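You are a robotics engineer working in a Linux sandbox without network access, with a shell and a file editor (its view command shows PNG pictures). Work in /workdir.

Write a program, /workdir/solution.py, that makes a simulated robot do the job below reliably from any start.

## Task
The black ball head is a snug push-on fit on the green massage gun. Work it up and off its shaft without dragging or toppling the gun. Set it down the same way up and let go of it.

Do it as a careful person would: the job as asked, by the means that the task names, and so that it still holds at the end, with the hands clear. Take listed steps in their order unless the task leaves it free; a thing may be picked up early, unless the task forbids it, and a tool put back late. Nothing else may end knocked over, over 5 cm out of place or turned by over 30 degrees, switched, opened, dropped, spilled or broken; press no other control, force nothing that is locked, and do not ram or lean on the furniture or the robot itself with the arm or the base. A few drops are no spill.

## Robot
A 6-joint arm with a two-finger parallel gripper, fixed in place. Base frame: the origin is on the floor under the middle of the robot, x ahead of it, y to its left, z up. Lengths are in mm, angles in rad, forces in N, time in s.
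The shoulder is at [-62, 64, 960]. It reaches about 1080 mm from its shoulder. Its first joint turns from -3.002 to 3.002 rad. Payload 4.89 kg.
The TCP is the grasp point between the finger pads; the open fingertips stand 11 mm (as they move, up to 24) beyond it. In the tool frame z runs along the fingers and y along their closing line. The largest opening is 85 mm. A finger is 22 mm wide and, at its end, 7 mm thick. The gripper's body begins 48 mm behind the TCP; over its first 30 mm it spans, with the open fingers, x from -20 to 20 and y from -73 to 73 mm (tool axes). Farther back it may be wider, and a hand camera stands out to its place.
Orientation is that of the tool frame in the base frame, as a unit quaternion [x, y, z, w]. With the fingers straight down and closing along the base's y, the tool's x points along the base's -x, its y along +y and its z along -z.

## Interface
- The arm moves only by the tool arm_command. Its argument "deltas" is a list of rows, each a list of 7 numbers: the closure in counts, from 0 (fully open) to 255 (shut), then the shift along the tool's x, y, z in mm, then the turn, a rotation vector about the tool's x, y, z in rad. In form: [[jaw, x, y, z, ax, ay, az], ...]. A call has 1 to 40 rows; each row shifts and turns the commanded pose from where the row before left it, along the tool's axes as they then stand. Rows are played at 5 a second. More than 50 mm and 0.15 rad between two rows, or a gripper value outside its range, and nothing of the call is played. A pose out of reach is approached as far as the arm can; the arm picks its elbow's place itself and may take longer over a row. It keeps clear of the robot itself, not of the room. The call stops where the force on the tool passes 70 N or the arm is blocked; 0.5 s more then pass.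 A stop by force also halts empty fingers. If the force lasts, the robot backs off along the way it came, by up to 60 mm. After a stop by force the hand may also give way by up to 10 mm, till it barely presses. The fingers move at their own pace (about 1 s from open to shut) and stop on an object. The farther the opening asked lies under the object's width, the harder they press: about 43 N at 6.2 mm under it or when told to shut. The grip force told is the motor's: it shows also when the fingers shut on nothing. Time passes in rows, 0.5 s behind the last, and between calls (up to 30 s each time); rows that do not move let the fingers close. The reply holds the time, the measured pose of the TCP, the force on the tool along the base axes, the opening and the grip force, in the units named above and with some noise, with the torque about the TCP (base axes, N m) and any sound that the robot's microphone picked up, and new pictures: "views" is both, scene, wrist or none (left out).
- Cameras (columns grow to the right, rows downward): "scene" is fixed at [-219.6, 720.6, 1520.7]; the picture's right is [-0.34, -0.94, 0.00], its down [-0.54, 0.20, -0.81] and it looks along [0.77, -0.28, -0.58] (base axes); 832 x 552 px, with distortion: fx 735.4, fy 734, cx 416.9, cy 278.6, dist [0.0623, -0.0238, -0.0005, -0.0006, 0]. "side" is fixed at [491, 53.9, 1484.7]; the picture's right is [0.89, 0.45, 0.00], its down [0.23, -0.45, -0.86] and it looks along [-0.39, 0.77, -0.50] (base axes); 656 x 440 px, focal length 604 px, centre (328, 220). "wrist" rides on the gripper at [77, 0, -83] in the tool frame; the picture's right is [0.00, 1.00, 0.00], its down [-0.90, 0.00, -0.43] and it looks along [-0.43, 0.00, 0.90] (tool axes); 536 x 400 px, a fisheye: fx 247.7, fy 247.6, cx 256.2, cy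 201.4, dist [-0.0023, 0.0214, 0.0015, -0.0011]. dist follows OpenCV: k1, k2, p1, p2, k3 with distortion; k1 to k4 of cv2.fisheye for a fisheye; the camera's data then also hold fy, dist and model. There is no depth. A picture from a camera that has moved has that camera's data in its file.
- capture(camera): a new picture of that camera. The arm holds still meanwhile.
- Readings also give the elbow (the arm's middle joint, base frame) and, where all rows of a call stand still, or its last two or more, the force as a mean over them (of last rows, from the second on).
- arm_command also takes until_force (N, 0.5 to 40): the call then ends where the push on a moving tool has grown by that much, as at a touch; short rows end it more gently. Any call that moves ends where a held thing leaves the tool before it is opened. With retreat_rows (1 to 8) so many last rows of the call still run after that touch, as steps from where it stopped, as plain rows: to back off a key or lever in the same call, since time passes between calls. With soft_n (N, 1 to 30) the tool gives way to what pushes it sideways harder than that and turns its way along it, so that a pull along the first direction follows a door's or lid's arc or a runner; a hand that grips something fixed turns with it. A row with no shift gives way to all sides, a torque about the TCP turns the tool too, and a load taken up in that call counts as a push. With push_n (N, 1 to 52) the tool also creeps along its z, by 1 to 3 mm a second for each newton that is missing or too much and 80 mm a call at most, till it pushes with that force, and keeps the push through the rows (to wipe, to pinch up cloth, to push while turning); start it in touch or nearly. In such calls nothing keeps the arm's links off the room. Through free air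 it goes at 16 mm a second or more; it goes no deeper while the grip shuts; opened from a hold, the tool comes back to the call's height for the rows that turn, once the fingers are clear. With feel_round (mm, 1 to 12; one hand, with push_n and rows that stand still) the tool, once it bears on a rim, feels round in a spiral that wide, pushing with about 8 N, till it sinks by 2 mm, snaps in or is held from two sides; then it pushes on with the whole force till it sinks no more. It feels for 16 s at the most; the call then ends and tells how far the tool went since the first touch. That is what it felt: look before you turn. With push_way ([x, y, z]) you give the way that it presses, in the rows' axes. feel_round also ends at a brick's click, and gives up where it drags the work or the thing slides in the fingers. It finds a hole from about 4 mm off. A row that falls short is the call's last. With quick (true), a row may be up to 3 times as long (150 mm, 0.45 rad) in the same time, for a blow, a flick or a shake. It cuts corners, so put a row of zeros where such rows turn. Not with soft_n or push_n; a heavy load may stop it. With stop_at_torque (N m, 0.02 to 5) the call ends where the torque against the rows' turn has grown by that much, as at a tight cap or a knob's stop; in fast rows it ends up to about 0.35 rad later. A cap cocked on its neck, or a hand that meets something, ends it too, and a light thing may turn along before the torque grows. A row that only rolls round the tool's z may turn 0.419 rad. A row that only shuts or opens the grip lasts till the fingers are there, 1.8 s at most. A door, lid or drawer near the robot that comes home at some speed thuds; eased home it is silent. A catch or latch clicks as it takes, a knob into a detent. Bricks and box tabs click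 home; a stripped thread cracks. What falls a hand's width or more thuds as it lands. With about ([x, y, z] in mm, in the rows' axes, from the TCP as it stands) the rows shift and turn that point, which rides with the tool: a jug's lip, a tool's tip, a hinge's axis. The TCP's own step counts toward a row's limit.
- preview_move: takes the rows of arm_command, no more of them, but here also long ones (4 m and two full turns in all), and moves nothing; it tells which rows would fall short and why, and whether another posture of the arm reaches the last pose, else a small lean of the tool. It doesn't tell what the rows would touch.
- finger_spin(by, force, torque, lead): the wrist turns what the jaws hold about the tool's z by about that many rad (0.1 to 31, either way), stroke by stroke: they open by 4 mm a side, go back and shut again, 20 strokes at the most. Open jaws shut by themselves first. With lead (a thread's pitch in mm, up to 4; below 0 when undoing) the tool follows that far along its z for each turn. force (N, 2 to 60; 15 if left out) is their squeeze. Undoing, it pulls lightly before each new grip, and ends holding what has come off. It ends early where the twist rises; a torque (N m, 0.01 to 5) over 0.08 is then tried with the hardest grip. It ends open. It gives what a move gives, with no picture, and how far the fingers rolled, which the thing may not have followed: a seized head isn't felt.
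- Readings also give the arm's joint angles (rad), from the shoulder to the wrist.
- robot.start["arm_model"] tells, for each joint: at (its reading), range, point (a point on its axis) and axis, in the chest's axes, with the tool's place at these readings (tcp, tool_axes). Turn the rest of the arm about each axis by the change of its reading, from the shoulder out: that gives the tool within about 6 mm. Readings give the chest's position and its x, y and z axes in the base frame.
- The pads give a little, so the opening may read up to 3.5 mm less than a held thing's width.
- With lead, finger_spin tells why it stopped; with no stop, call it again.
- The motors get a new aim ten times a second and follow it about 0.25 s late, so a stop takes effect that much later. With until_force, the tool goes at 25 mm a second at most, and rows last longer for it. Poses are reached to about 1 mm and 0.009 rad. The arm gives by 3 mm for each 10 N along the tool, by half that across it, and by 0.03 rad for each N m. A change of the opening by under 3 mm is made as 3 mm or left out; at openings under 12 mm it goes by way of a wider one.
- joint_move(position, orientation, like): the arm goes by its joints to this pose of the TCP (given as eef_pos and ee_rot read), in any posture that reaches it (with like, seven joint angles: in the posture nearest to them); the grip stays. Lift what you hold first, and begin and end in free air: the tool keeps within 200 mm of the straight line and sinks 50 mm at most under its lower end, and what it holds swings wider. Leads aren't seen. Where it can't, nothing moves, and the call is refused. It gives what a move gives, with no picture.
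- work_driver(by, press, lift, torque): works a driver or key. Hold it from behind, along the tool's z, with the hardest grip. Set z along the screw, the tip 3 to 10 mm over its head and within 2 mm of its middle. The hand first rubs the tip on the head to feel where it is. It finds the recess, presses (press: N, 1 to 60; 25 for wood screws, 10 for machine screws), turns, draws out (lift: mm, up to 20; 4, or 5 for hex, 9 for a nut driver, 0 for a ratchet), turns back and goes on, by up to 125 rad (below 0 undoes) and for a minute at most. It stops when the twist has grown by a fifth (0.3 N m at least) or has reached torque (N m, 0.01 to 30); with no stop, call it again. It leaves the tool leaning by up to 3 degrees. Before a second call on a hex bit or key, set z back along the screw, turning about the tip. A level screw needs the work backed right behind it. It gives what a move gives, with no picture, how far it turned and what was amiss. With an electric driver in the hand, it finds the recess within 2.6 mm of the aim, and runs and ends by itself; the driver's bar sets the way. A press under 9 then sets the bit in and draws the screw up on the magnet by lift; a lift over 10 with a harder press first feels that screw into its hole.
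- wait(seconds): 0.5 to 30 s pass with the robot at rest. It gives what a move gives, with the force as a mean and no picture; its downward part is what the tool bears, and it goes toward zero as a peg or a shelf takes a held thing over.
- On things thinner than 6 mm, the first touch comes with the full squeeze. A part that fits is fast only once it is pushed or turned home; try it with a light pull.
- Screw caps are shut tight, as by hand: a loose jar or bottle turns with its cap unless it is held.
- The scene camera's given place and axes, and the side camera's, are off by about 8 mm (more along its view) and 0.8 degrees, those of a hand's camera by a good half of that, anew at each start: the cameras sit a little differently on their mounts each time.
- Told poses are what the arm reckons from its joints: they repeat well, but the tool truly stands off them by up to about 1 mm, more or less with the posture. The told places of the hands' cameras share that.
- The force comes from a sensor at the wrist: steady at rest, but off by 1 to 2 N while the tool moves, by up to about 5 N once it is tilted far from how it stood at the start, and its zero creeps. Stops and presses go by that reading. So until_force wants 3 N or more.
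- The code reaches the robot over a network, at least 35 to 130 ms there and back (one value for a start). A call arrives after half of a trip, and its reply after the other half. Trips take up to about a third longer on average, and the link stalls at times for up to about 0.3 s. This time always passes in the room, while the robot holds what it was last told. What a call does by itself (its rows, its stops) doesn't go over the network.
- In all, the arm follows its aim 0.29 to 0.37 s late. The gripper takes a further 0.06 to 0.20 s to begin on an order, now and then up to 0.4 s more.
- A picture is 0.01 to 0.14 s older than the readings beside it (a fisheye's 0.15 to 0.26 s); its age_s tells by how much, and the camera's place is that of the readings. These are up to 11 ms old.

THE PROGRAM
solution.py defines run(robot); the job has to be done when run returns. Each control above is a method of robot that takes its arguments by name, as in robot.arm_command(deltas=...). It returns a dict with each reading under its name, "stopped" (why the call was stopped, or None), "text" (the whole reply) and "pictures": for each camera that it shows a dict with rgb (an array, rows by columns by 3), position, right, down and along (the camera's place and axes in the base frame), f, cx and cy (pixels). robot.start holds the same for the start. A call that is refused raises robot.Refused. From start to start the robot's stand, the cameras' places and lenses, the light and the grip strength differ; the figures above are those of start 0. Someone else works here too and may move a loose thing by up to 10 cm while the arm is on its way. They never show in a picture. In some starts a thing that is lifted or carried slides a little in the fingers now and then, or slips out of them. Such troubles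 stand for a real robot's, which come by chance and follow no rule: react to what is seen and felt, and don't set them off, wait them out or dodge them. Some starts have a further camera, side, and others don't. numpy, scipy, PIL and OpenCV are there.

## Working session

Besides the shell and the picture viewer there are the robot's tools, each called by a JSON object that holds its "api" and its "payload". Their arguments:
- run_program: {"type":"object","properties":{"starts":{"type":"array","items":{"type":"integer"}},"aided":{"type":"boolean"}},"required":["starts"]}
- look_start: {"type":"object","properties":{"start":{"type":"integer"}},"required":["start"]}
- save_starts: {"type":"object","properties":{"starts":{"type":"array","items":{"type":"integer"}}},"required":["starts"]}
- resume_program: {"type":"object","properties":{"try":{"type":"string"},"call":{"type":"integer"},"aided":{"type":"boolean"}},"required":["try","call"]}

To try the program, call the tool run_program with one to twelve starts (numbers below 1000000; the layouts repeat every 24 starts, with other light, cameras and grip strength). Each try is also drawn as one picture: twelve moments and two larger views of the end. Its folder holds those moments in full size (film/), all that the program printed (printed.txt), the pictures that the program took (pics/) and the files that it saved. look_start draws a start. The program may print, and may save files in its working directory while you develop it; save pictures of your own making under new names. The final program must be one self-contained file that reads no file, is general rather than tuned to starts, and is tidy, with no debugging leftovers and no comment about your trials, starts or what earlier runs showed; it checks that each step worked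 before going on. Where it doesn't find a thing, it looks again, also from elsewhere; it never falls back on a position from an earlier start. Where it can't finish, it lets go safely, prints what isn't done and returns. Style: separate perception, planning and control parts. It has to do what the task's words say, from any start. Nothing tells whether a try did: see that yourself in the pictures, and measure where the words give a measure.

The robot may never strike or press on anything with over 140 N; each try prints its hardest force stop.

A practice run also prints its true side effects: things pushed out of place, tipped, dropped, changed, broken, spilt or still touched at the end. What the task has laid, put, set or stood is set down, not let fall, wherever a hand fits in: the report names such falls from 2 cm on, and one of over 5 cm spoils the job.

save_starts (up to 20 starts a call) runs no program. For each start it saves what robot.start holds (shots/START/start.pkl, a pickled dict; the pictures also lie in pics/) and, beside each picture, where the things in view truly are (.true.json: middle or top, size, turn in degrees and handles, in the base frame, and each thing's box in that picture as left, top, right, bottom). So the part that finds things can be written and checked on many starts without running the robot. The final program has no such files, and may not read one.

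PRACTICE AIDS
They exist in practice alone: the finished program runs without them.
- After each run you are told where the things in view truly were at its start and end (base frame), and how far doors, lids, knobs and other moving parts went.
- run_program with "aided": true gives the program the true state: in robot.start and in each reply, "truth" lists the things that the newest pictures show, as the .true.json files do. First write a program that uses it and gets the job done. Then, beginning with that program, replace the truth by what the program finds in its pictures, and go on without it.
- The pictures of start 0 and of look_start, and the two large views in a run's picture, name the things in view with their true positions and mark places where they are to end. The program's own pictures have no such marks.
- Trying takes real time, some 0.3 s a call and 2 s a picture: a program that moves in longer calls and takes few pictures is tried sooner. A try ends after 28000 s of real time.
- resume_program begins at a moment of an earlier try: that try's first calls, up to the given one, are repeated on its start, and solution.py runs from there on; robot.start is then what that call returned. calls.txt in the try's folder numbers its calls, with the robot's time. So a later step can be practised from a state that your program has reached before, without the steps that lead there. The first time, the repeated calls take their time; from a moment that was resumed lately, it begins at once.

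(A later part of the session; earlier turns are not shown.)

{"api": "run_program", "payload": {"starts": [100,101,102,103,104,105,106,107,108,109,110,111]}}

```text
start 100: the program ran to its end; ended at 139 s after 62 calls; force stops 0; side effects: none; picture: runs/017_start100/film.png
truly, at the start (base frame, mm): massage gun piston middle [379.0, 705.0, 978.0], slid to -0.0 (shut 0.0, open 8.0)
truly, at the end (base frame, mm): massage gun piston middle [379.0, 705.0, 978.0], slid to -0.0 (shut 0.0, open 8.0); ball massage head middle [498.0, 672.0, 887.0], turned -37.0 degrees; massage gun middle [368.0, 754.0, 915.0], turned -168.0 degrees; massage gun power switch middle [365.0, 769.0, 917.0], turned to -0.0 degrees (shut 0.0, open 36.0); massage gun charger middle [600.0, 736.0, 868.0], turned -92.0 degrees; massage gun charger plug middle [723.0, 781.0, 975.0], turned -92.0 degrees; blackened candle bulb middle [630.0, 910.0, 978.0], turned -2.0 degrees; massage gun charger cord middle [703.0, 756.0, 887.0]; right candle middle [630.0, 910.0, 925.0], turned to -0.0 degrees (shut -6.0, open 6.0); flat massage head middle [218.0, 682.0, 877.0], turned -2.0 degrees; window candle bridge power switch middle [600.0, 956.0, 902.0], turned to -0.0 degrees (shut 0.0, open 36.0); candle bulb middle [633.0, 995.0, 1008.0], turned -2.0 degrees; spare candle bulb middle [481.0, 991.0, 887.0], turned -2.0 degrees; middle candle middle [633.0, 995.0, 940.0], turned to -0.0 degrees (shut -6.0, open 6.0); bullet massage head middle [159.0, 705.0, 884.0], turned -2.0 degrees; spare bulb tray middle [482.0, 1011.0, 867.0], turned -92.0 degrees
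truly, parts that move: massage gun piston slides from 0 (shut) to 8 (open) mm: -0 at the start, -0 to 8 on the way, -0 at the end; massage gun power switch turns from 0 (shut) to 36 (open) degrees: -0 at the start, -0 to -0 on the way, -0 at the end; right candle turns from -6 (shut) to 6 (open) degrees: -0 at the start, -0 to -0 on the way, -0 at the end; golf ball washer crank turns from 0 (shut) to 360 (open) degrees: 0 at the start, 0 to 0 on the way, 0 at the end; window candle bridge power switch turns from 0 (shut) to 36 (open) degrees: -0 at the start, -0 to -0 on the way, -0 at the end; middle candle turns from -6 (shut) to 6 (open) degrees: -0 at the start, -0 to -0 on the way, -0 at the end
Done: the head is off the gun and stands upright on the counter.

start 101: the program ran to its end; ended at 164 s after 67 calls; force stops 0; side effects: none; picture: runs/017_start101/film.png
truly, at the start (base frame, mm): massage gun piston middle [310.0, 728.0, 978.0], slid to -0.0 (shut 0.0, open 8.0); bullet massage head middle [90.0, 710.0, 884.0], turned 2.0 degrees; flat massage head middle [151.0, 692.0, 877.0], turned 2.0 degrees; ball massage head middle [310.0, 728.0, 1009.0], turned 2.0 degrees
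truly, at the end (base frame, mm): massage gun piston middle [309.0, 725.0, 978.0], slid to -0.0 (shut 0.0, open 8.0); ball massage head middle [429.0, 711.0, 887.0], turned -32.0 degrees; massage gun middle [295.0, 774.0, 915.0], turned -164.0 degrees; massage gun power switch middle [291.0, 789.0, 917.0], turned to -0.0 degrees (shut 0.0, open 36.0); massage gun charger middle [528.0, 776.0, 868.0], turned -88.0 degrees; massage gun charger plug middle [646.0, 831.0, 975.0], turned -88.0 degrees; blackened candle bulb middle [543.0, 952.0, 978.0], turned 2.0 degrees; massage gun charger cord middle [629.0, 805.0, 887.0]; right candle middle [543.0, 952.0, 925.0], turned to -0.0 degrees (shut -6.0, open 6.0); flat massage head middle [151.0, 692.0, 877.0], turned 2.0 degrees; window candle bridge power switch middle [509.0, 996.0, 902.0], turned to -0.0 degrees (shut 0.0, open 36.0); candle bulb middle [540.0, 1037.0, 1008.0], turned 2.0 degrees; spare candle bulb middle [388.0, 1021.0, 887.0], turned 2.0 degrees; middle candle middle [540.0, 1037.0, 940.0], turned to -0.0 degrees (shut -6.0, open 6.0); bullet massage head middle [90.0, 710.0, 884.0], turned 2.0 degrees; spare bulb tray middle [388.0, 1041.0, 867.0], turned -88.0 degrees
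truly, parts that move: massage gun piston slides from 0 (shut) to 8 (open) mm: -0 at the start, -0 to 8 on the way, -0 at the end; massage gun power switch turns from 0 (shut) to 36 (open) degrees: -0 at the start, -0 to -0 on the way, -0 at the end; right candle turns from -6 (shut) to 6 (open) degrees: -0 at the start, -0 to -0 on the way, -0 at the end; golf ball washer crank turns from 0 (shut) to 360 (open) degrees: 0 at the start, 0 to 0 on the way, 0 at the end; window candle bridge power switch turns from 0 (shut) to 36 (open) degrees: -0 at the start, -0 to -0 on the way, -0 at the end; middle candle turns from -6 (shut) to 6 (open) degrees: -0 at the start, -0 to -0 on the way, -0 at the end
Done: the head is off the gun and stands upright on the counter.

start 102: the program ran to its end; ended at 137 s after 62 calls; force stops 0; side effects: none; picture: runs/017_start102/film.png
truly, at the start (base frame, mm): massage gun piston middle [283.0, 700.0, 978.0], slid to -0.0 (shut 0.0, open 8.0); massage gun charger plug middle [583.0, 516.0, 975.0], turned -136.0 degrees
truly, at the end (base frame, mm): massage gun piston middle [282.0, 698.0, 978.0], slid to -0.0 (shut 0.0, open 8.0); ball massage head middle [466.0, 755.0, 887.0], turned -69.0 degrees; blackened candle bulb middle [606.0, 674.0, 978.0], turned -46.0 degrees; candle bulb middle [667.0, 732.0, 1008.0], turned -46.0 degrees; massage gun power switch middle [315.0, 755.0, 917.0], turned to -0.0 degrees (shut 0.0, open 36.0); right candle middle [606.0, 674.0, 925.0], turned to -0.0 degrees (shut -6.0, open 6.0); spare candle bulb middle [555.0, 835.0, 887.0], turned -46.0 degrees; window candle bridge power switch middle [616.0, 728.0, 902.0], turned to -0.0 degrees (shut 0.0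, open 36.0); middle candle middle [667.0, 732.0, 940.0], turned to -0.0 degrees (shut -6.0, open 6.0); massage gun middle [307.0, 742.0, 915.0], turned 150.0 degrees; spare candle bulb middle [584.0, 863.0, 887.0], turned -46.0 degrees; spare bulb tray middle [570.0, 849.0, 867.0], turned -136.0 degrees; massage gun charger middle [464.0, 569.0, 868.0], turned -136.0 degrees; window candle bridge middle [659.0, 741.0, 875.0], turned -136.0 degrees; golf ball washer crank middle [434.0, 971.0, 897.0], turned to 0.0 degrees (shut 0.0, open 360.0); massage gun charger plug middle [583.0, 516.0, 975.0], turned -136.0 degrees
truly, parts that move: massage gun piston slides from 0 (shut) to 8 (open) mm: -0 at the start, -0 to 8 on the way, -0 at the end; massage gun power switch turns from 0 (shut) to 36 (open) degrees: -0 at the start, -0 to -0 on the way, -0 at the end; right candle turns from -6 (shut) to 6 (open) degrees: -0 at the start, -0 to -0 on the way, -0 at the end; golf ball washer crank turns from 0 (shut) to 360 (open) degrees: 0 at the start, 0 to 0 on the way, 0 at the end; window candle bridge power switch turns from 0 (shut) to 36 (open) degrees: -0 at the start, -0 to -0 on the way, -0 at the end; middle candle turns from -6 (shut) to 6 (open) degrees: -0 at the start, -0 to -0 on the way, -0 at the end
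Done: the head is off the gun and stands upright on the counter.

start 103: the program ran to its end; ended at 132 s after 58 calls; force stops 0; side effects: none; picture: runs/017_start103/film.png
truly, at the start (base frame, mm): massage gun piston middle [252.0, 751.0, 978.0], slid to -0.0 (shut 0.0, open 8.0)
truly, at the end (base frame, mm): massage gun piston middle [252.0, 750.0, 978.0], slid to -0.0 (shut 0.0, open 8.0); ball massage head middle [443.0, 815.0, 887.0], turned -71.0 degrees; blackened candle bulb middle [573.0, 713.0, 978.0], turned -48.0 degrees; candle bulb middle [637.0, 770.0, 1008.0], turned -48.0 degrees; spare candle bulb middle [528.0, 877.0, 887.0], turned -48.0 degrees; massage gun power switch middle [288.0, 806.0, 917.0], turned to -0.0 degrees (shut 0.0, open 36.0); right candle middle [573.0, 713.0, 925.0], turned to -0.0 degrees (shut -6.0, open 6.0); window candle bridge power switch middle [586.0, 767.0, 902.0], turned to -0.0 degrees (shut 0.0, open 36.0); spare candle bulb middle [558.0, 903.0, 887.0], turned -48.0 degrees; middle candle middle [637.0, 770.0, 940.0], turned to -0.0 degrees (shut -6.0, open 6.0); spare bulb tray middle [543.0, 890.0, 867.0], turned -138.0 degrees; massage gun middle [279.0, 793.0, 915.0], turned 147.0 degrees; golf ball washer crank middle [411.0, 1016.0, 897.0], turned to 0.0 degrees (shut 0.0, open 360.0); window candle bridge middle [629.0, 779.0, 875.0], turned -138.0 degrees; candle bulb middle [700.0, 827.0, 978.0], turned -48.0 degrees; massage gun charger middle [428.0, 613.0, 868.0], turned -138.0 degrees
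truly, parts that move: massage gun piston slides from 0 (shut) to 8 (open) mm: -0 at the start, -0 to 8 on the way, -0 at the end; massage gun power switch turns from 0 (shut) to 36 (open) degrees: -0 at the start, -0 to -0 on the way, -0 at the end; right candle turns from -6 (shut) to 6 (open) degrees: -0 at the start, -0 to -0 on the way, -0 at the end; golf ball washer crank turns from 0 (shut) to 360 (open) degrees: 0 at the start, 0 to 0 on the way, 0 at the end; window candle bridge power switch turns from 0 (shut) to 36 (open) degrees: -0 at the start, -0 to -0 on the way, -0 at the end; middle candle turns from -6 (shut) to 6 (open) degrees: -0 at the start, -0 to -0 on the way, -0 at the end
Done: the head is off the gun and stands upright on the counter.

start 104: the program ran to its end; ended at 130 s after 57 calls; force stops 0; side effects: none; picture: runs/017_start104/film.png
truly, at the start (base frame, mm): massage gun piston middle [462.0, 631.0, 978.0], slid to -0.0 (shut 0.0, open 8.0); bullet massage head middle [242.0, 647.0, 884.0], turned -7.0 degrees; flat massage head middle [299.0, 620.0, 877.0], turned -7.0 degrees; ball massage head middle [462.0, 631.0, 1009.0], turned -7.0 degrees
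truly, at the end (base frame, mm): massage gun piston middle [462.0, 631.0, 978.0], slid to -0.0 (shut 0.0, open 8.0); ball massage head middle [520.0, 572.0, 887.0], turned 51.0 degrees; massage gun middle [454.0, 681.0, 915.0], turned -171.0 degrees; massage gun power switch middle [452.0, 696.0, 917.0], turned to -0.0 degrees (shut 0.0, open 36.0); massage gun charger middle [685.0, 646.0, 868.0], turned -97.0 degrees; flat massage head middle [299.0, 620.0, 877.0], turned -7.0 degrees; massage gun charger plug middle [810.0, 682.0, 975.0], turned -97.0 degrees; blackened candle bulb middle [727.0, 818.0, 978.0], turned -7.0 degrees; massage gun charger cord middle [789.0, 659.0, 887.0]; bullet massage head middle [242.0, 647.0, 884.0], turned -7.0 degrees; right candle middle [727.0, 818.0, 925.0], turned to -0.0 degrees (shut -6.0, open 6.0); dead battery tub middle [257.0, 776.0, 887.0], turned -97.0 degrees; window candle bridge power switch middle [700.0, 866.0, 902.0], turned to -0.0 degrees (shut 0.0, open 36.0); spare candle bulb middle [584.0, 909.0, 887.0], turned -7.0 degrees; candle bulb middle [736.0, 902.0, 1008.0], turned -7.0 degrees; middle candle middle [736.0, 902.0, 940.0], turned to -0.0 degrees (shut -6.0, open 6.0)
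truly, parts that move: massage gun piston slides from 0 (shut) to 8 (open) mm: -0 at the start, -0 to 8 on the way, -0 at the end; massage gun power switch turns from 0 (shut) to 36 (open) degrees: -0 at the start, -0 to -0 on the way, -0 at the end; right candle turns from -6 (shut) to 6 (open) degrees: -0 at the start, -0 to -0 on the way, -0 at the end; golf ball washer crank turns from 0 (shut) to 360 (open) degrees: 0 at the start, 0 to 0 on the way, 0 at the end; window candle bridge power switch turns from 0 (shut) to 36 (open) degrees: -0 at the start, -0 to -0 on the way, -0 at the end; middle candle turns from -6 (shut) to 6 (open) degrees: -0 at the start, -0 to -0 on the way, -0 at the end
Done: the head is off the gun and stands upright on the counter.

start 105: the program ran to its end; ended at 125 s after 57 calls; force stops 0; side effects: none; picture: runs/017_start105/film.png
truly, at the start (base frame, mm): massage gun piston middle [365.0, 689.0, 978.0], slid to -0.0 (shut 0.0, open 8.0); ball massage head middle [365.0, 689.0, 1009.0], turned -52.0 degrees; massage gun middle [395.0, 729.0, 915.0], turned 143.0 degrees; massage gun charger middle [532.0, 540.0, 868.0], turned -142.0 degrees; massage gun charger plug middle [645.0, 476.0, 975.0], turned -142.0 degrees; massage gun power switch middle [404.0, 741.0, 917.0], turned to -0.0 degrees (shut 0.0, open 36.0); massage gun charger cord middle [614.0, 474.0, 887.0]; blackened candle bulb middle [683.0, 630.0, 978.0], turned -52.0 degrees; flat massage head middle [242.0, 796.0, 877.0], turned -52.0 degrees; right candle middle [683.0, 630.0, 925.0], turned to -0.0 degrees (shut -6.0, open 6.0)
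truly, at the end (base frame, mm): massage gun piston middle [364.0, 688.0, 978.0], slid to -0.0 (shut 0.0, open 8.0); ball massage head middle [555.0, 720.0, 887.0], turned -75.0 degrees; blackened candle bulb middle [683.0, 630.0, 978.0], turned -52.0 degrees; candle bulb middle [750.0, 683.0, 1008.0], turned -52.0 degrees; right candle middle [683.0, 630.0, 925.0], turned to -0.0 degrees (shut -6.0, open 6.0); massage gun power switch middle [403.0, 741.0, 917.0], turned to -0.0 degrees (shut 0.0, open 36.0); spare candle bulb middle [648.0, 796.0, 887.0], turned -52.0 degrees; window candle bridge power switch middle [699.0, 683.0, 902.0], turned to -0.0 degrees (shut 0.0, open 36.0); middle candle middle [750.0, 683.0, 940.0], turned to -0.0 degrees (shut -6.0, open 6.0); massage gun middle [394.0, 729.0, 915.0], turned 143.0 degrees; spare candle bulb middle [680.0, 821.0, 887.0], turned -52.0 degrees; spare bulb tray middle [664.0, 809.0, 867.0], turned -142.0 degrees; massage gun charger middle [532.0, 540.0, 868.0], turned -142.0 degrees; window candle bridge middle [743.0, 692.0, 875.0], turned -142.0 degrees; massage gun charger plug middle [645.0, 476.0, 975.0], turned -142.0 degrees; candle bulb middle [817.0, 735.0, 978.0], turned -52.0 degrees
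truly, parts that move: massage gun piston slides from 0 (shut) to 8 (open) mm: -0 at the start, -0 to 8 on the way, -0 at the end; massage gun power switch turns from 0 (shut) to 36 (open) degrees: -0 at the start, -0 to -0 on the way, -0 at the end; right candle turns from -6 (shut) to 6 (open) degrees: -0 at the start, -0 to -0 on the way, -0 at the end; golf ball washer crank turns from 0 (shut) to 360 (open) degrees: 0 at the start, 0 to 0 on the way, 0 at the end; window candle bridge power switch turns from 0 (shut) to 36 (open) degrees: -0 at the start, -0 to -0 on the way, -0 at the end; middle candle turns from -6 (shut) to 6 (open) degrees: -0 at the start, -0 to -0 on the way, -0 at the end
Done: the head is off the gun and stands upright on the counter.

start 106: the program ran to its end; ended at 123 s after 53 calls; force stops 0; side effects: none; picture: runs/017_start106/film.png
truly, at the start (base frame, mm): massage gun piston middle [171.0, 801.0, 978.0], slid to -0.0 (shut 0.0, open 8.0)
truly, at the end (base frame, mm): massage gun piston middle [170.0, 801.0, 978.0], slid to -0.0 (shut 0.0, open 8.0); ball massage head middle [337.0, 853.0, 887.0], turned -63.0 degrees; blackened candle bulb middle [494.0, 808.0, 978.0], turned -41.0 degrees; massage gun power switch middle [199.0, 861.0, 917.0], turned to -0.0 degrees (shut 0.0, open 36.0); right candle middle [494.0, 808.0, 925.0], turned to -0.0 degrees (shut -6.0, open 6.0); candle bulb middle [550.0, 872.0, 1008.0], turned -41.0 degrees; massage gun middle [192.0, 847.0, 915.0], turned 155.0 degrees; window candle bridge power switch middle [499.0, 863.0, 902.0], turned to -0.0 degrees (shut 0.0, open 36.0); spare candle bulb middle [427.0, 963.0, 887.0], turned -41.0 degrees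; middle candle middle [550.0, 872.0, 940.0], turned to -0.0 degrees (shut -6.0, open 6.0); spare candle bulb middle [453.0, 994.0, 887.0], turned -41.0 degrees; spare bulb tray middle [440.0, 979.0, 867.0], turned -131.0 degrees; massage gun charger middle [364.0, 689.0, 868.0], turned -131.0 degrees; massage gun charger plug middle [488.0, 649.0, 975.0], turned -131.0 degrees; window candle bridge middle [540.0, 880.0, 875.0], turned -131.0 degrees; golf ball washer crank middle [293.0, 1086.0, 897.0], turned to 0.0 degrees (shut 0.0, open 360.0)
truly, parts that move: massage gun piston slides from 0 (shut) to 8 (open) mm: -0 at the start, -0 to 8 on the way, -0 at the end; massage gun power switch turns from 0 (shut) to 36 (open) degrees: -0 at the start, -0 to -0 on the way, -0 at the end; right candle turns from -6 (shut) to 6 (open) degrees: -0 at the start, -0 to -0 on the way, -0 at the end; golf ball washer crank turns from 0 (shut) to 360 (open) degrees: 0 at the start, 0 to 0 on the way, 0 at the end; window candle bridge power switch turns from 0 (shut) to 36 (open) degrees: -0 at the start, -0 to -0 on the way, -0 at the end; middle candle turns from -6 (shut) to 6 (open) degrees: -0 at the start, -0 to -0 on the way, -0 at the end
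Done: the head is off the gun and stands upright on the counter.

start 107: the program ran to its end; ended at 120 s after 55 calls; force stops 0; side effects: none; picture: runs/017_start107/film.png
truly, at the start (base frame, mm): massage gun piston middle [213.0, 784.0, 978.0], slid to -0.0 (shut 0.0, open 8.0); ball massage head middle [213.0, 784.0, 1009.0], turned -42.0 degrees
truly, at the end (base frame, mm): massage gun piston middle [213.0, 784.0, 978.0], slid to -0.0 (shut 0.0, open 8.0); ball massage head middle [388.0, 846.0, 887.0], turned -65.0 degrees; blackened candle bulb middle [537.0, 783.0, 978.0], turned -42.0 degrees; massage gun power switch middle [243.0, 843.0, 917.0], turned to -0.0 degrees (shut 0.0, open 36.0); candle bulb middle [594.0, 846.0, 1008.0], turned -42.0 degrees; right candle middle [537.0, 783.0, 925.0], turned to -0.0 degrees (shut -6.0, open 6.0); spare candle bulb middle [474.0, 940.0, 887.0], turned -42.0 degrees; window candle bridge power switch middle [543.0, 838.0, 902.0], turned to -0.0 degrees (shut 0.0, open 36.0); massage gun middle [236.0, 829.0, 915.0], turned 153.0 degrees; middle candle middle [594.0, 846.0, 940.0], turned to -0.0 degrees (shut -6.0, open 6.0); spare candle bulb middle [500.0, 970.0, 887.0], turned -42.0 degrees; spare bulb tray middle [487.0, 955.0, 867.0], turned -132.0 degrees; massage gun charger middle [404.0, 667.0, 868.0], turned -132.0 degrees; massage gun charger plug middle [527.0, 624.0, 975.0], turned -132.0 degrees; window candle bridge middle [585.0, 854.0, 875.0], turned -132.0 degrees; golf ball washer crank middle [342.0, 1066.0, 897.0], turned to 0.0 degrees (shut 0.0, open 360.0)
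truly, parts that move: massage gun piston slides from 0 (shut) to 8 (open) mm: -0 at the start, -0 to 8 on the way, -0 at the end; massage gun power switch turns from 0 (shut) to 36 (open) degrees: -0 at the start, -0 to -0 on the way, -0 at the end; right candle turns from -6 (shut) to 6 (open) degrees: -0 at the start, -0 to -0 on the way, -0 at the end; golf ball washer crank turns from 0 (shut) to 360 (open) degrees: 0 at the start, 0 to 0 on the way, 0 at the end; window candle bridge power switch turns from 0 (shut) to 36 (open) degrees: -0 at the start, -0 to -0 on the way, -0 at the end; middle candle turns from -6 (shut) to 6 (open) degrees: -0 at the start, -0 to -0 on the way, -0 at the end
Done: the head is off the gun and stands upright on the counter.

start 108: the program ran to its end; ended at 126 s after 57 calls; force stops 0; side effects: none; picture: runs/017_start108/film.png
truly, at the start (base frame, mm): massage gun piston middle [209.0, 768.0, 978.0], slid to -0.0 (shut 0.0, open 8.0); ball massage head middle [209.0, 768.0, 1009.0], turned -39.0 degrees
truly, at the end (base frame, mm): massage gun piston middle [208.0, 767.0, 978.0], slid to -0.0 (shut 0.0, open 8.0); ball massage head middle [384.0, 840.0, 887.0], turned -61.0 degrees; blackened candle bulb middle [532.0, 784.0, 978.0], turned -39.0 degrees; candle bulb middle [585.0, 850.0, 1008.0], turned -39.0 degrees; massage gun power switch middle [234.0, 828.0, 917.0], turned to -0.0 degrees (shut 0.0, open 36.0); right candle middle [532.0, 784.0, 925.0], turned to -0.0 degrees (shut -6.0, open 6.0); spare candle bulb middle [460.0, 937.0, 887.0], turned -39.0 degrees; window candle bridge power switch middle [535.0, 839.0, 902.0], turned to -0.0 degrees (shut 0.0, open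 36.0); middle candle middle [585.0, 850.0, 940.0], turned to -0.0 degrees (shut -6.0, open 6.0); massage gun middle [228.0, 814.0, 915.0], turned 157.0 degrees; spare candle bulb middle [486.0, 969.0, 887.0], turned -39.0 degrees; spare bulb tray middle [473.0, 953.0, 867.0], turned -129.0 degrees; massage gun charger middle [405.0, 661.0, 868.0], turned -129.0 degrees; window candle bridge middle [576.0, 857.0, 875.0], turned -129.0 degrees; massage gun charger plug middle [530.0, 624.0, 975.0], turned -129.0 degrees; candle bulb middle [638.0, 916.0, 978.0], turned -39.0 degrees
truly, parts that move: massage gun piston slides from 0 (shut) to 8 (open) mm: -0 at the start, -0 to 8 on the way, -0 at the end; massage gun power switch turns from 0 (shut) to 36 (open) degrees: -0 at the start, -0 to -0 on the way, -0 at the end; right candle turns from -6 (shut) to 6 (open) degrees: -0 at the start, -0 to -0 on the way, -0 at the end; golf ball washer crank turns from 0 (shut) to 360 (open) degrees: 0 at the start, 0 to 0 on the way, 0 at the end; window candle bridge power switch turns from 0 (shut) to 36 (open) degrees: -0 at the start, -0 to -0 on the way, -0 at the end; middle candle turns from -6 (shut) to 6 (open) degrees: -0 at the start, -0 to -0 on the way, -0 at the end
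Done: the head is off the gun and stands upright on the counter.

start 109: the program ran to its end; ended at 160 s after 69 calls; force stops 0; side effects: none; picture: runs/017_start109/film.png
truly, at the start (base frame, mm): massage gun piston middle [373.0, 714.0, 978.0], slid to -0.0 (shut 0.0, open 8.0); ball massage head middle [373.0, 714.0, 1009.0], turned -2.0 degrees; flat massage head middle [212.0, 688.0, 877.0], turned -2.0 degrees; bullet massage head middle [152.0, 710.0, 884.0], turned -2.0 degrees; massage gun middle [361.0, 763.0, 915.0], turned -167.0 degrees; massage gun power switch middle [357.0, 778.0, 917.0], turned to -0.0 degrees (shut 0.0, open 36.0); dead battery tub middle [156.0, 840.0, 887.0], turned -92.0 degrees
truly, at the end (base frame, mm): massage gun piston middle [374.0, 709.0, 978.0], slid to -0.0 (shut 0.0, open 8.0); ball massage head middle [447.0, 680.0, 887.0], turned 79.0 degrees; massage gun middle [363.0, 759.0, 915.0], turned -168.0 degrees; massage gun power switch middle [360.0, 774.0, 917.0], turned to -0.0 degrees (shut 0.0, open 36.0); massage gun charger middle [594.0, 747.0, 868.0], turned -92.0 degrees; flat massage head middle [212.0, 688.0, 877.0], turned -2.0 degrees; massage gun charger plug middle [716.0, 793.0, 975.0], turned -92.0 degrees; blackened candle bulb middle [621.0, 921.0, 978.0], turned -2.0 degrees; massage gun charger cord middle [697.0, 768.0, 887.0]; right candle middle [621.0, 921.0, 925.0], turned to -0.0 degrees (shut -6.0, open 6.0); bullet massage head middle [152.0, 710.0, 884.0], turned -2.0 degrees; window candle bridge power switch middle [590.0, 967.0, 902.0], turned to -0.0 degrees (shut 0.0, open 36.0); spare candle bulb middle [471.0, 1001.0, 887.0], turned -2.0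 degrees; candle bulb middle [623.0, 1006.0, 1008.0], turned -2.0 degrees; dead battery tub middle [156.0, 840.0, 887.0], turned -92.0 degrees; middle candle middle [623.0, 1006.0, 940.0], turned to -0.0 degrees (shut -6.0, open 6.0)
truly, parts that move: massage gun piston slides from 0 (shut) to 8 (open) mm: -0 at the start, -0 to 8 on the way, -0 at the end; massage gun power switch turns from 0 (shut) to 36 (open) degrees: -0 at the start, -0 to -0 on the way, -0 at the end; right candle turns from -6 (shut) to 6 (open) degrees: -0 at the start, -0 to -0 on the way, -0 at the end; golf ball washer crank turns from 0 (shut) to 360 (open) degrees: 0 at the start, 0 to 0 on the way, 0 at the end; window candle bridge power switch turns from 0 (shut) to 36 (open) degrees: -0 at the start, -0 to -0 on the way, -0 at the end; middle candle turns from -6 (shut) to 6 (open) degrees: -0 at the start, -0 to -0 on the way, -0 at the end
Done: the head is off the gun and stands upright on the counter.

start 110: the program ran to its end; ended at 136 s after 58 calls; force stops 0; side effects: none; picture: runs/017_start110/film.png
truly, at the start (base frame, mm): massage gun piston middle [301.0, 725.0, 978.0], slid to -0.0 (shut 0.0, open 8.0)
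truly, at the end (base frame, mm): massage gun piston middle [300.0, 724.0, 978.0], slid to -0.0 (shut 0.0, open 8.0); ball massage head middle [484.0, 774.0, 887.0], turned -73.0 degrees; blackened candle bulb middle [621.0, 677.0, 978.0], turned -50.0 degrees; massage gun power switch middle [338.0, 778.0, 917.0], turned to -0.0 degrees (shut 0.0, open 36.0); candle bulb middle [687.0, 731.0, 1008.0], turned -50.0 degrees; spare candle bulb middle [582.0, 842.0, 887.0], turned -50.0 degrees; right candle middle [621.0, 677.0, 925.0], turned to -0.0 degrees (shut -6.0, open 6.0); window candle bridge power switch middle [635.0, 730.0, 902.0], turned to -0.0 degrees (shut 0.0, open 36.0); massage gun middle [329.0, 765.0, 915.0], turned 146.0 degrees; spare candle bulb middle [612.0, 867.0, 887.0], turned -50.0 degrees; middle candle middle [687.0, 731.0, 940.0], turned to -0.0 degrees (shut -6.0, open 6.0); spare bulb tray middle [597.0, 854.0, 867.0], turned -140.0 degrees; golf ball washer crank middle [470.0, 985.0, 897.0], turned to 0.0 degrees (shut 0.0, open 360.0); window candle bridge middle [679.0, 740.0, 875.0], turned -140.0 degrees; massage gun charger middle [473.0, 582.0, 868.0], turned -140.0 degrees; candle bulb middle [752.0, 785.0, 978.0], turned -50.0 degrees
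truly, parts that move: massage gun piston slides from 0 (shut) to 8 (open) mm: -0 at the start, -0 to 8 on the way, -0 at the end; massage gun power switch turns from 0 (shut) to 36 (open) degrees: -0 at the start, -0 to -0 on the way, -0 at the end; right candle turns from -6 (shut) to 6 (open) degrees: -0 at the start, -0 to -0 on the way, -0 at the end; golf ball washer crank turns from 0 (shut) to 360 (open) degrees: 0 at the start, 0 to 0 on the way, 0 at the end; window candle bridge power switch turns from 0 (shut) to 36 (open) degrees: -0 at the start, -0 to -0 on the way, -0 at the end; middle candle turns from -6 (shut) to 6 (open) degrees: -0 at the start, -0 to -0 on the way, -0 at the end
Done: the head is off the gun and stands upright on the counter.

start 111: the program ran to its end; ended at 124 s after 58 calls; force stops 0; side effects: none; picture: runs/017_start111/film.png
truly, at the start (base frame, mm): massage gun piston middle [206.0, 762.0, 978.0], slid to -0.0 (shut 0.0, open 8.0)
truly, at the end (base frame, mm): massage gun piston middle [206.0, 761.0, 978.0], slid to -0.0 (shut 0.0, open 8.0); ball massage head middle [382.0, 842.0, 887.0], turned -73.0 degrees; blackened candle bulb middle [529.0, 778.0, 978.0], turned -39.0 degrees; candle bulb middle [583.0, 844.0, 1008.0], turned -39.0 degrees; massage gun power switch middle [232.0, 822.0, 917.0], turned to -0.0 degrees (shut 0.0, open 36.0); right candle middle [529.0, 778.0, 925.0], turned to -0.0 degrees (shut -6.0, open 6.0); spare candle bulb middle [458.0, 931.0, 887.0], turned -39.0 degrees; window candle bridge power switch middle [533.0, 833.0, 902.0], turned to -0.0 degrees (shut 0.0, open 36.0); middle candle middle [583.0, 844.0, 940.0], turned to -0.0 degrees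 (shut -6.0, open 6.0); spare candle bulb middle [483.0, 963.0, 887.0], turned -39.0 degrees; massage gun middle [226.0, 808.0, 915.0], turned 156.0 degrees; spare bulb tray middle [470.0, 947.0, 867.0], turned -129.0 degrees; window candle bridge middle [573.0, 851.0, 875.0], turned -129.0 degrees; massage gun charger middle [403.0, 655.0, 868.0], turned -129.0 degrees; golf ball washer crank middle [320.0, 1050.0, 897.0], turned to 0.0 degrees (shut 0.0, open 360.0); candle bulb middle [636.0, 910.0, 978.0], turned -39.0 degrees
truly, parts that move: massage gun piston slides from 0 (shut) to 8 (open) mm: -0 at the start, -0 to 8 on the way, -0 at the end; massage gun power switch turns from 0 (shut) to 36 (open) degrees: -0 at the start, -0 to -0 on the way, -0 at the end; right candle turns from -6 (shut) to 6 (open) degrees: -0 at the start, -0 to -0 on the way, -0 at the end; golf ball washer crank turns from 0 (shut) to 360 (open) degrees: 0 at the start, 0 to 0 on the way, 0 at the end; window candle bridge power switch turns from 0 (shut) to 36 (open) degrees: -0 at the start, -0 to -0 on the way, -0 at the end; middle candle turns from -6 (shut) to 6 (open) degrees: -0 at the start, -0 to -0 on the way, -0 at the end
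Done: the head is off the gun and stands upright on the counter.
```

View /workdir/runs/017_start109/film.png

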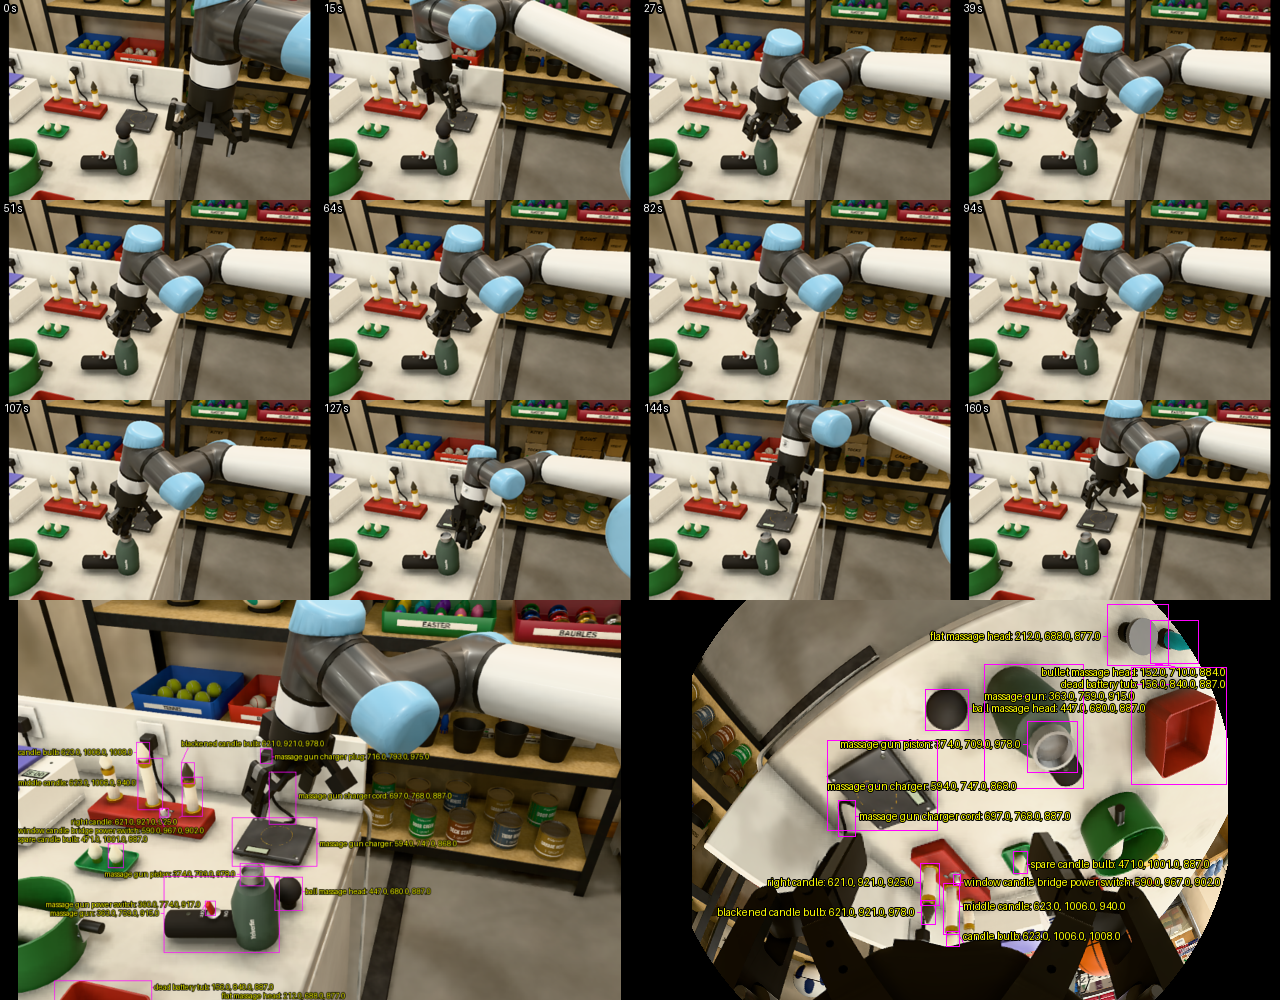

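```bash
cd /workdir && cp solution.py dev/final_v1.py && md5sum solution.py && cat runs/017_start109/calls.txt | head -5
```

```text
e28f5a47f4273e55dcc60d9dc328f236  solution.py
1 3.8 s arm_command
2 3.9 s capture
3 7.4 s arm_command
4 7.5 s capture
5 9.4 s arm_command
```

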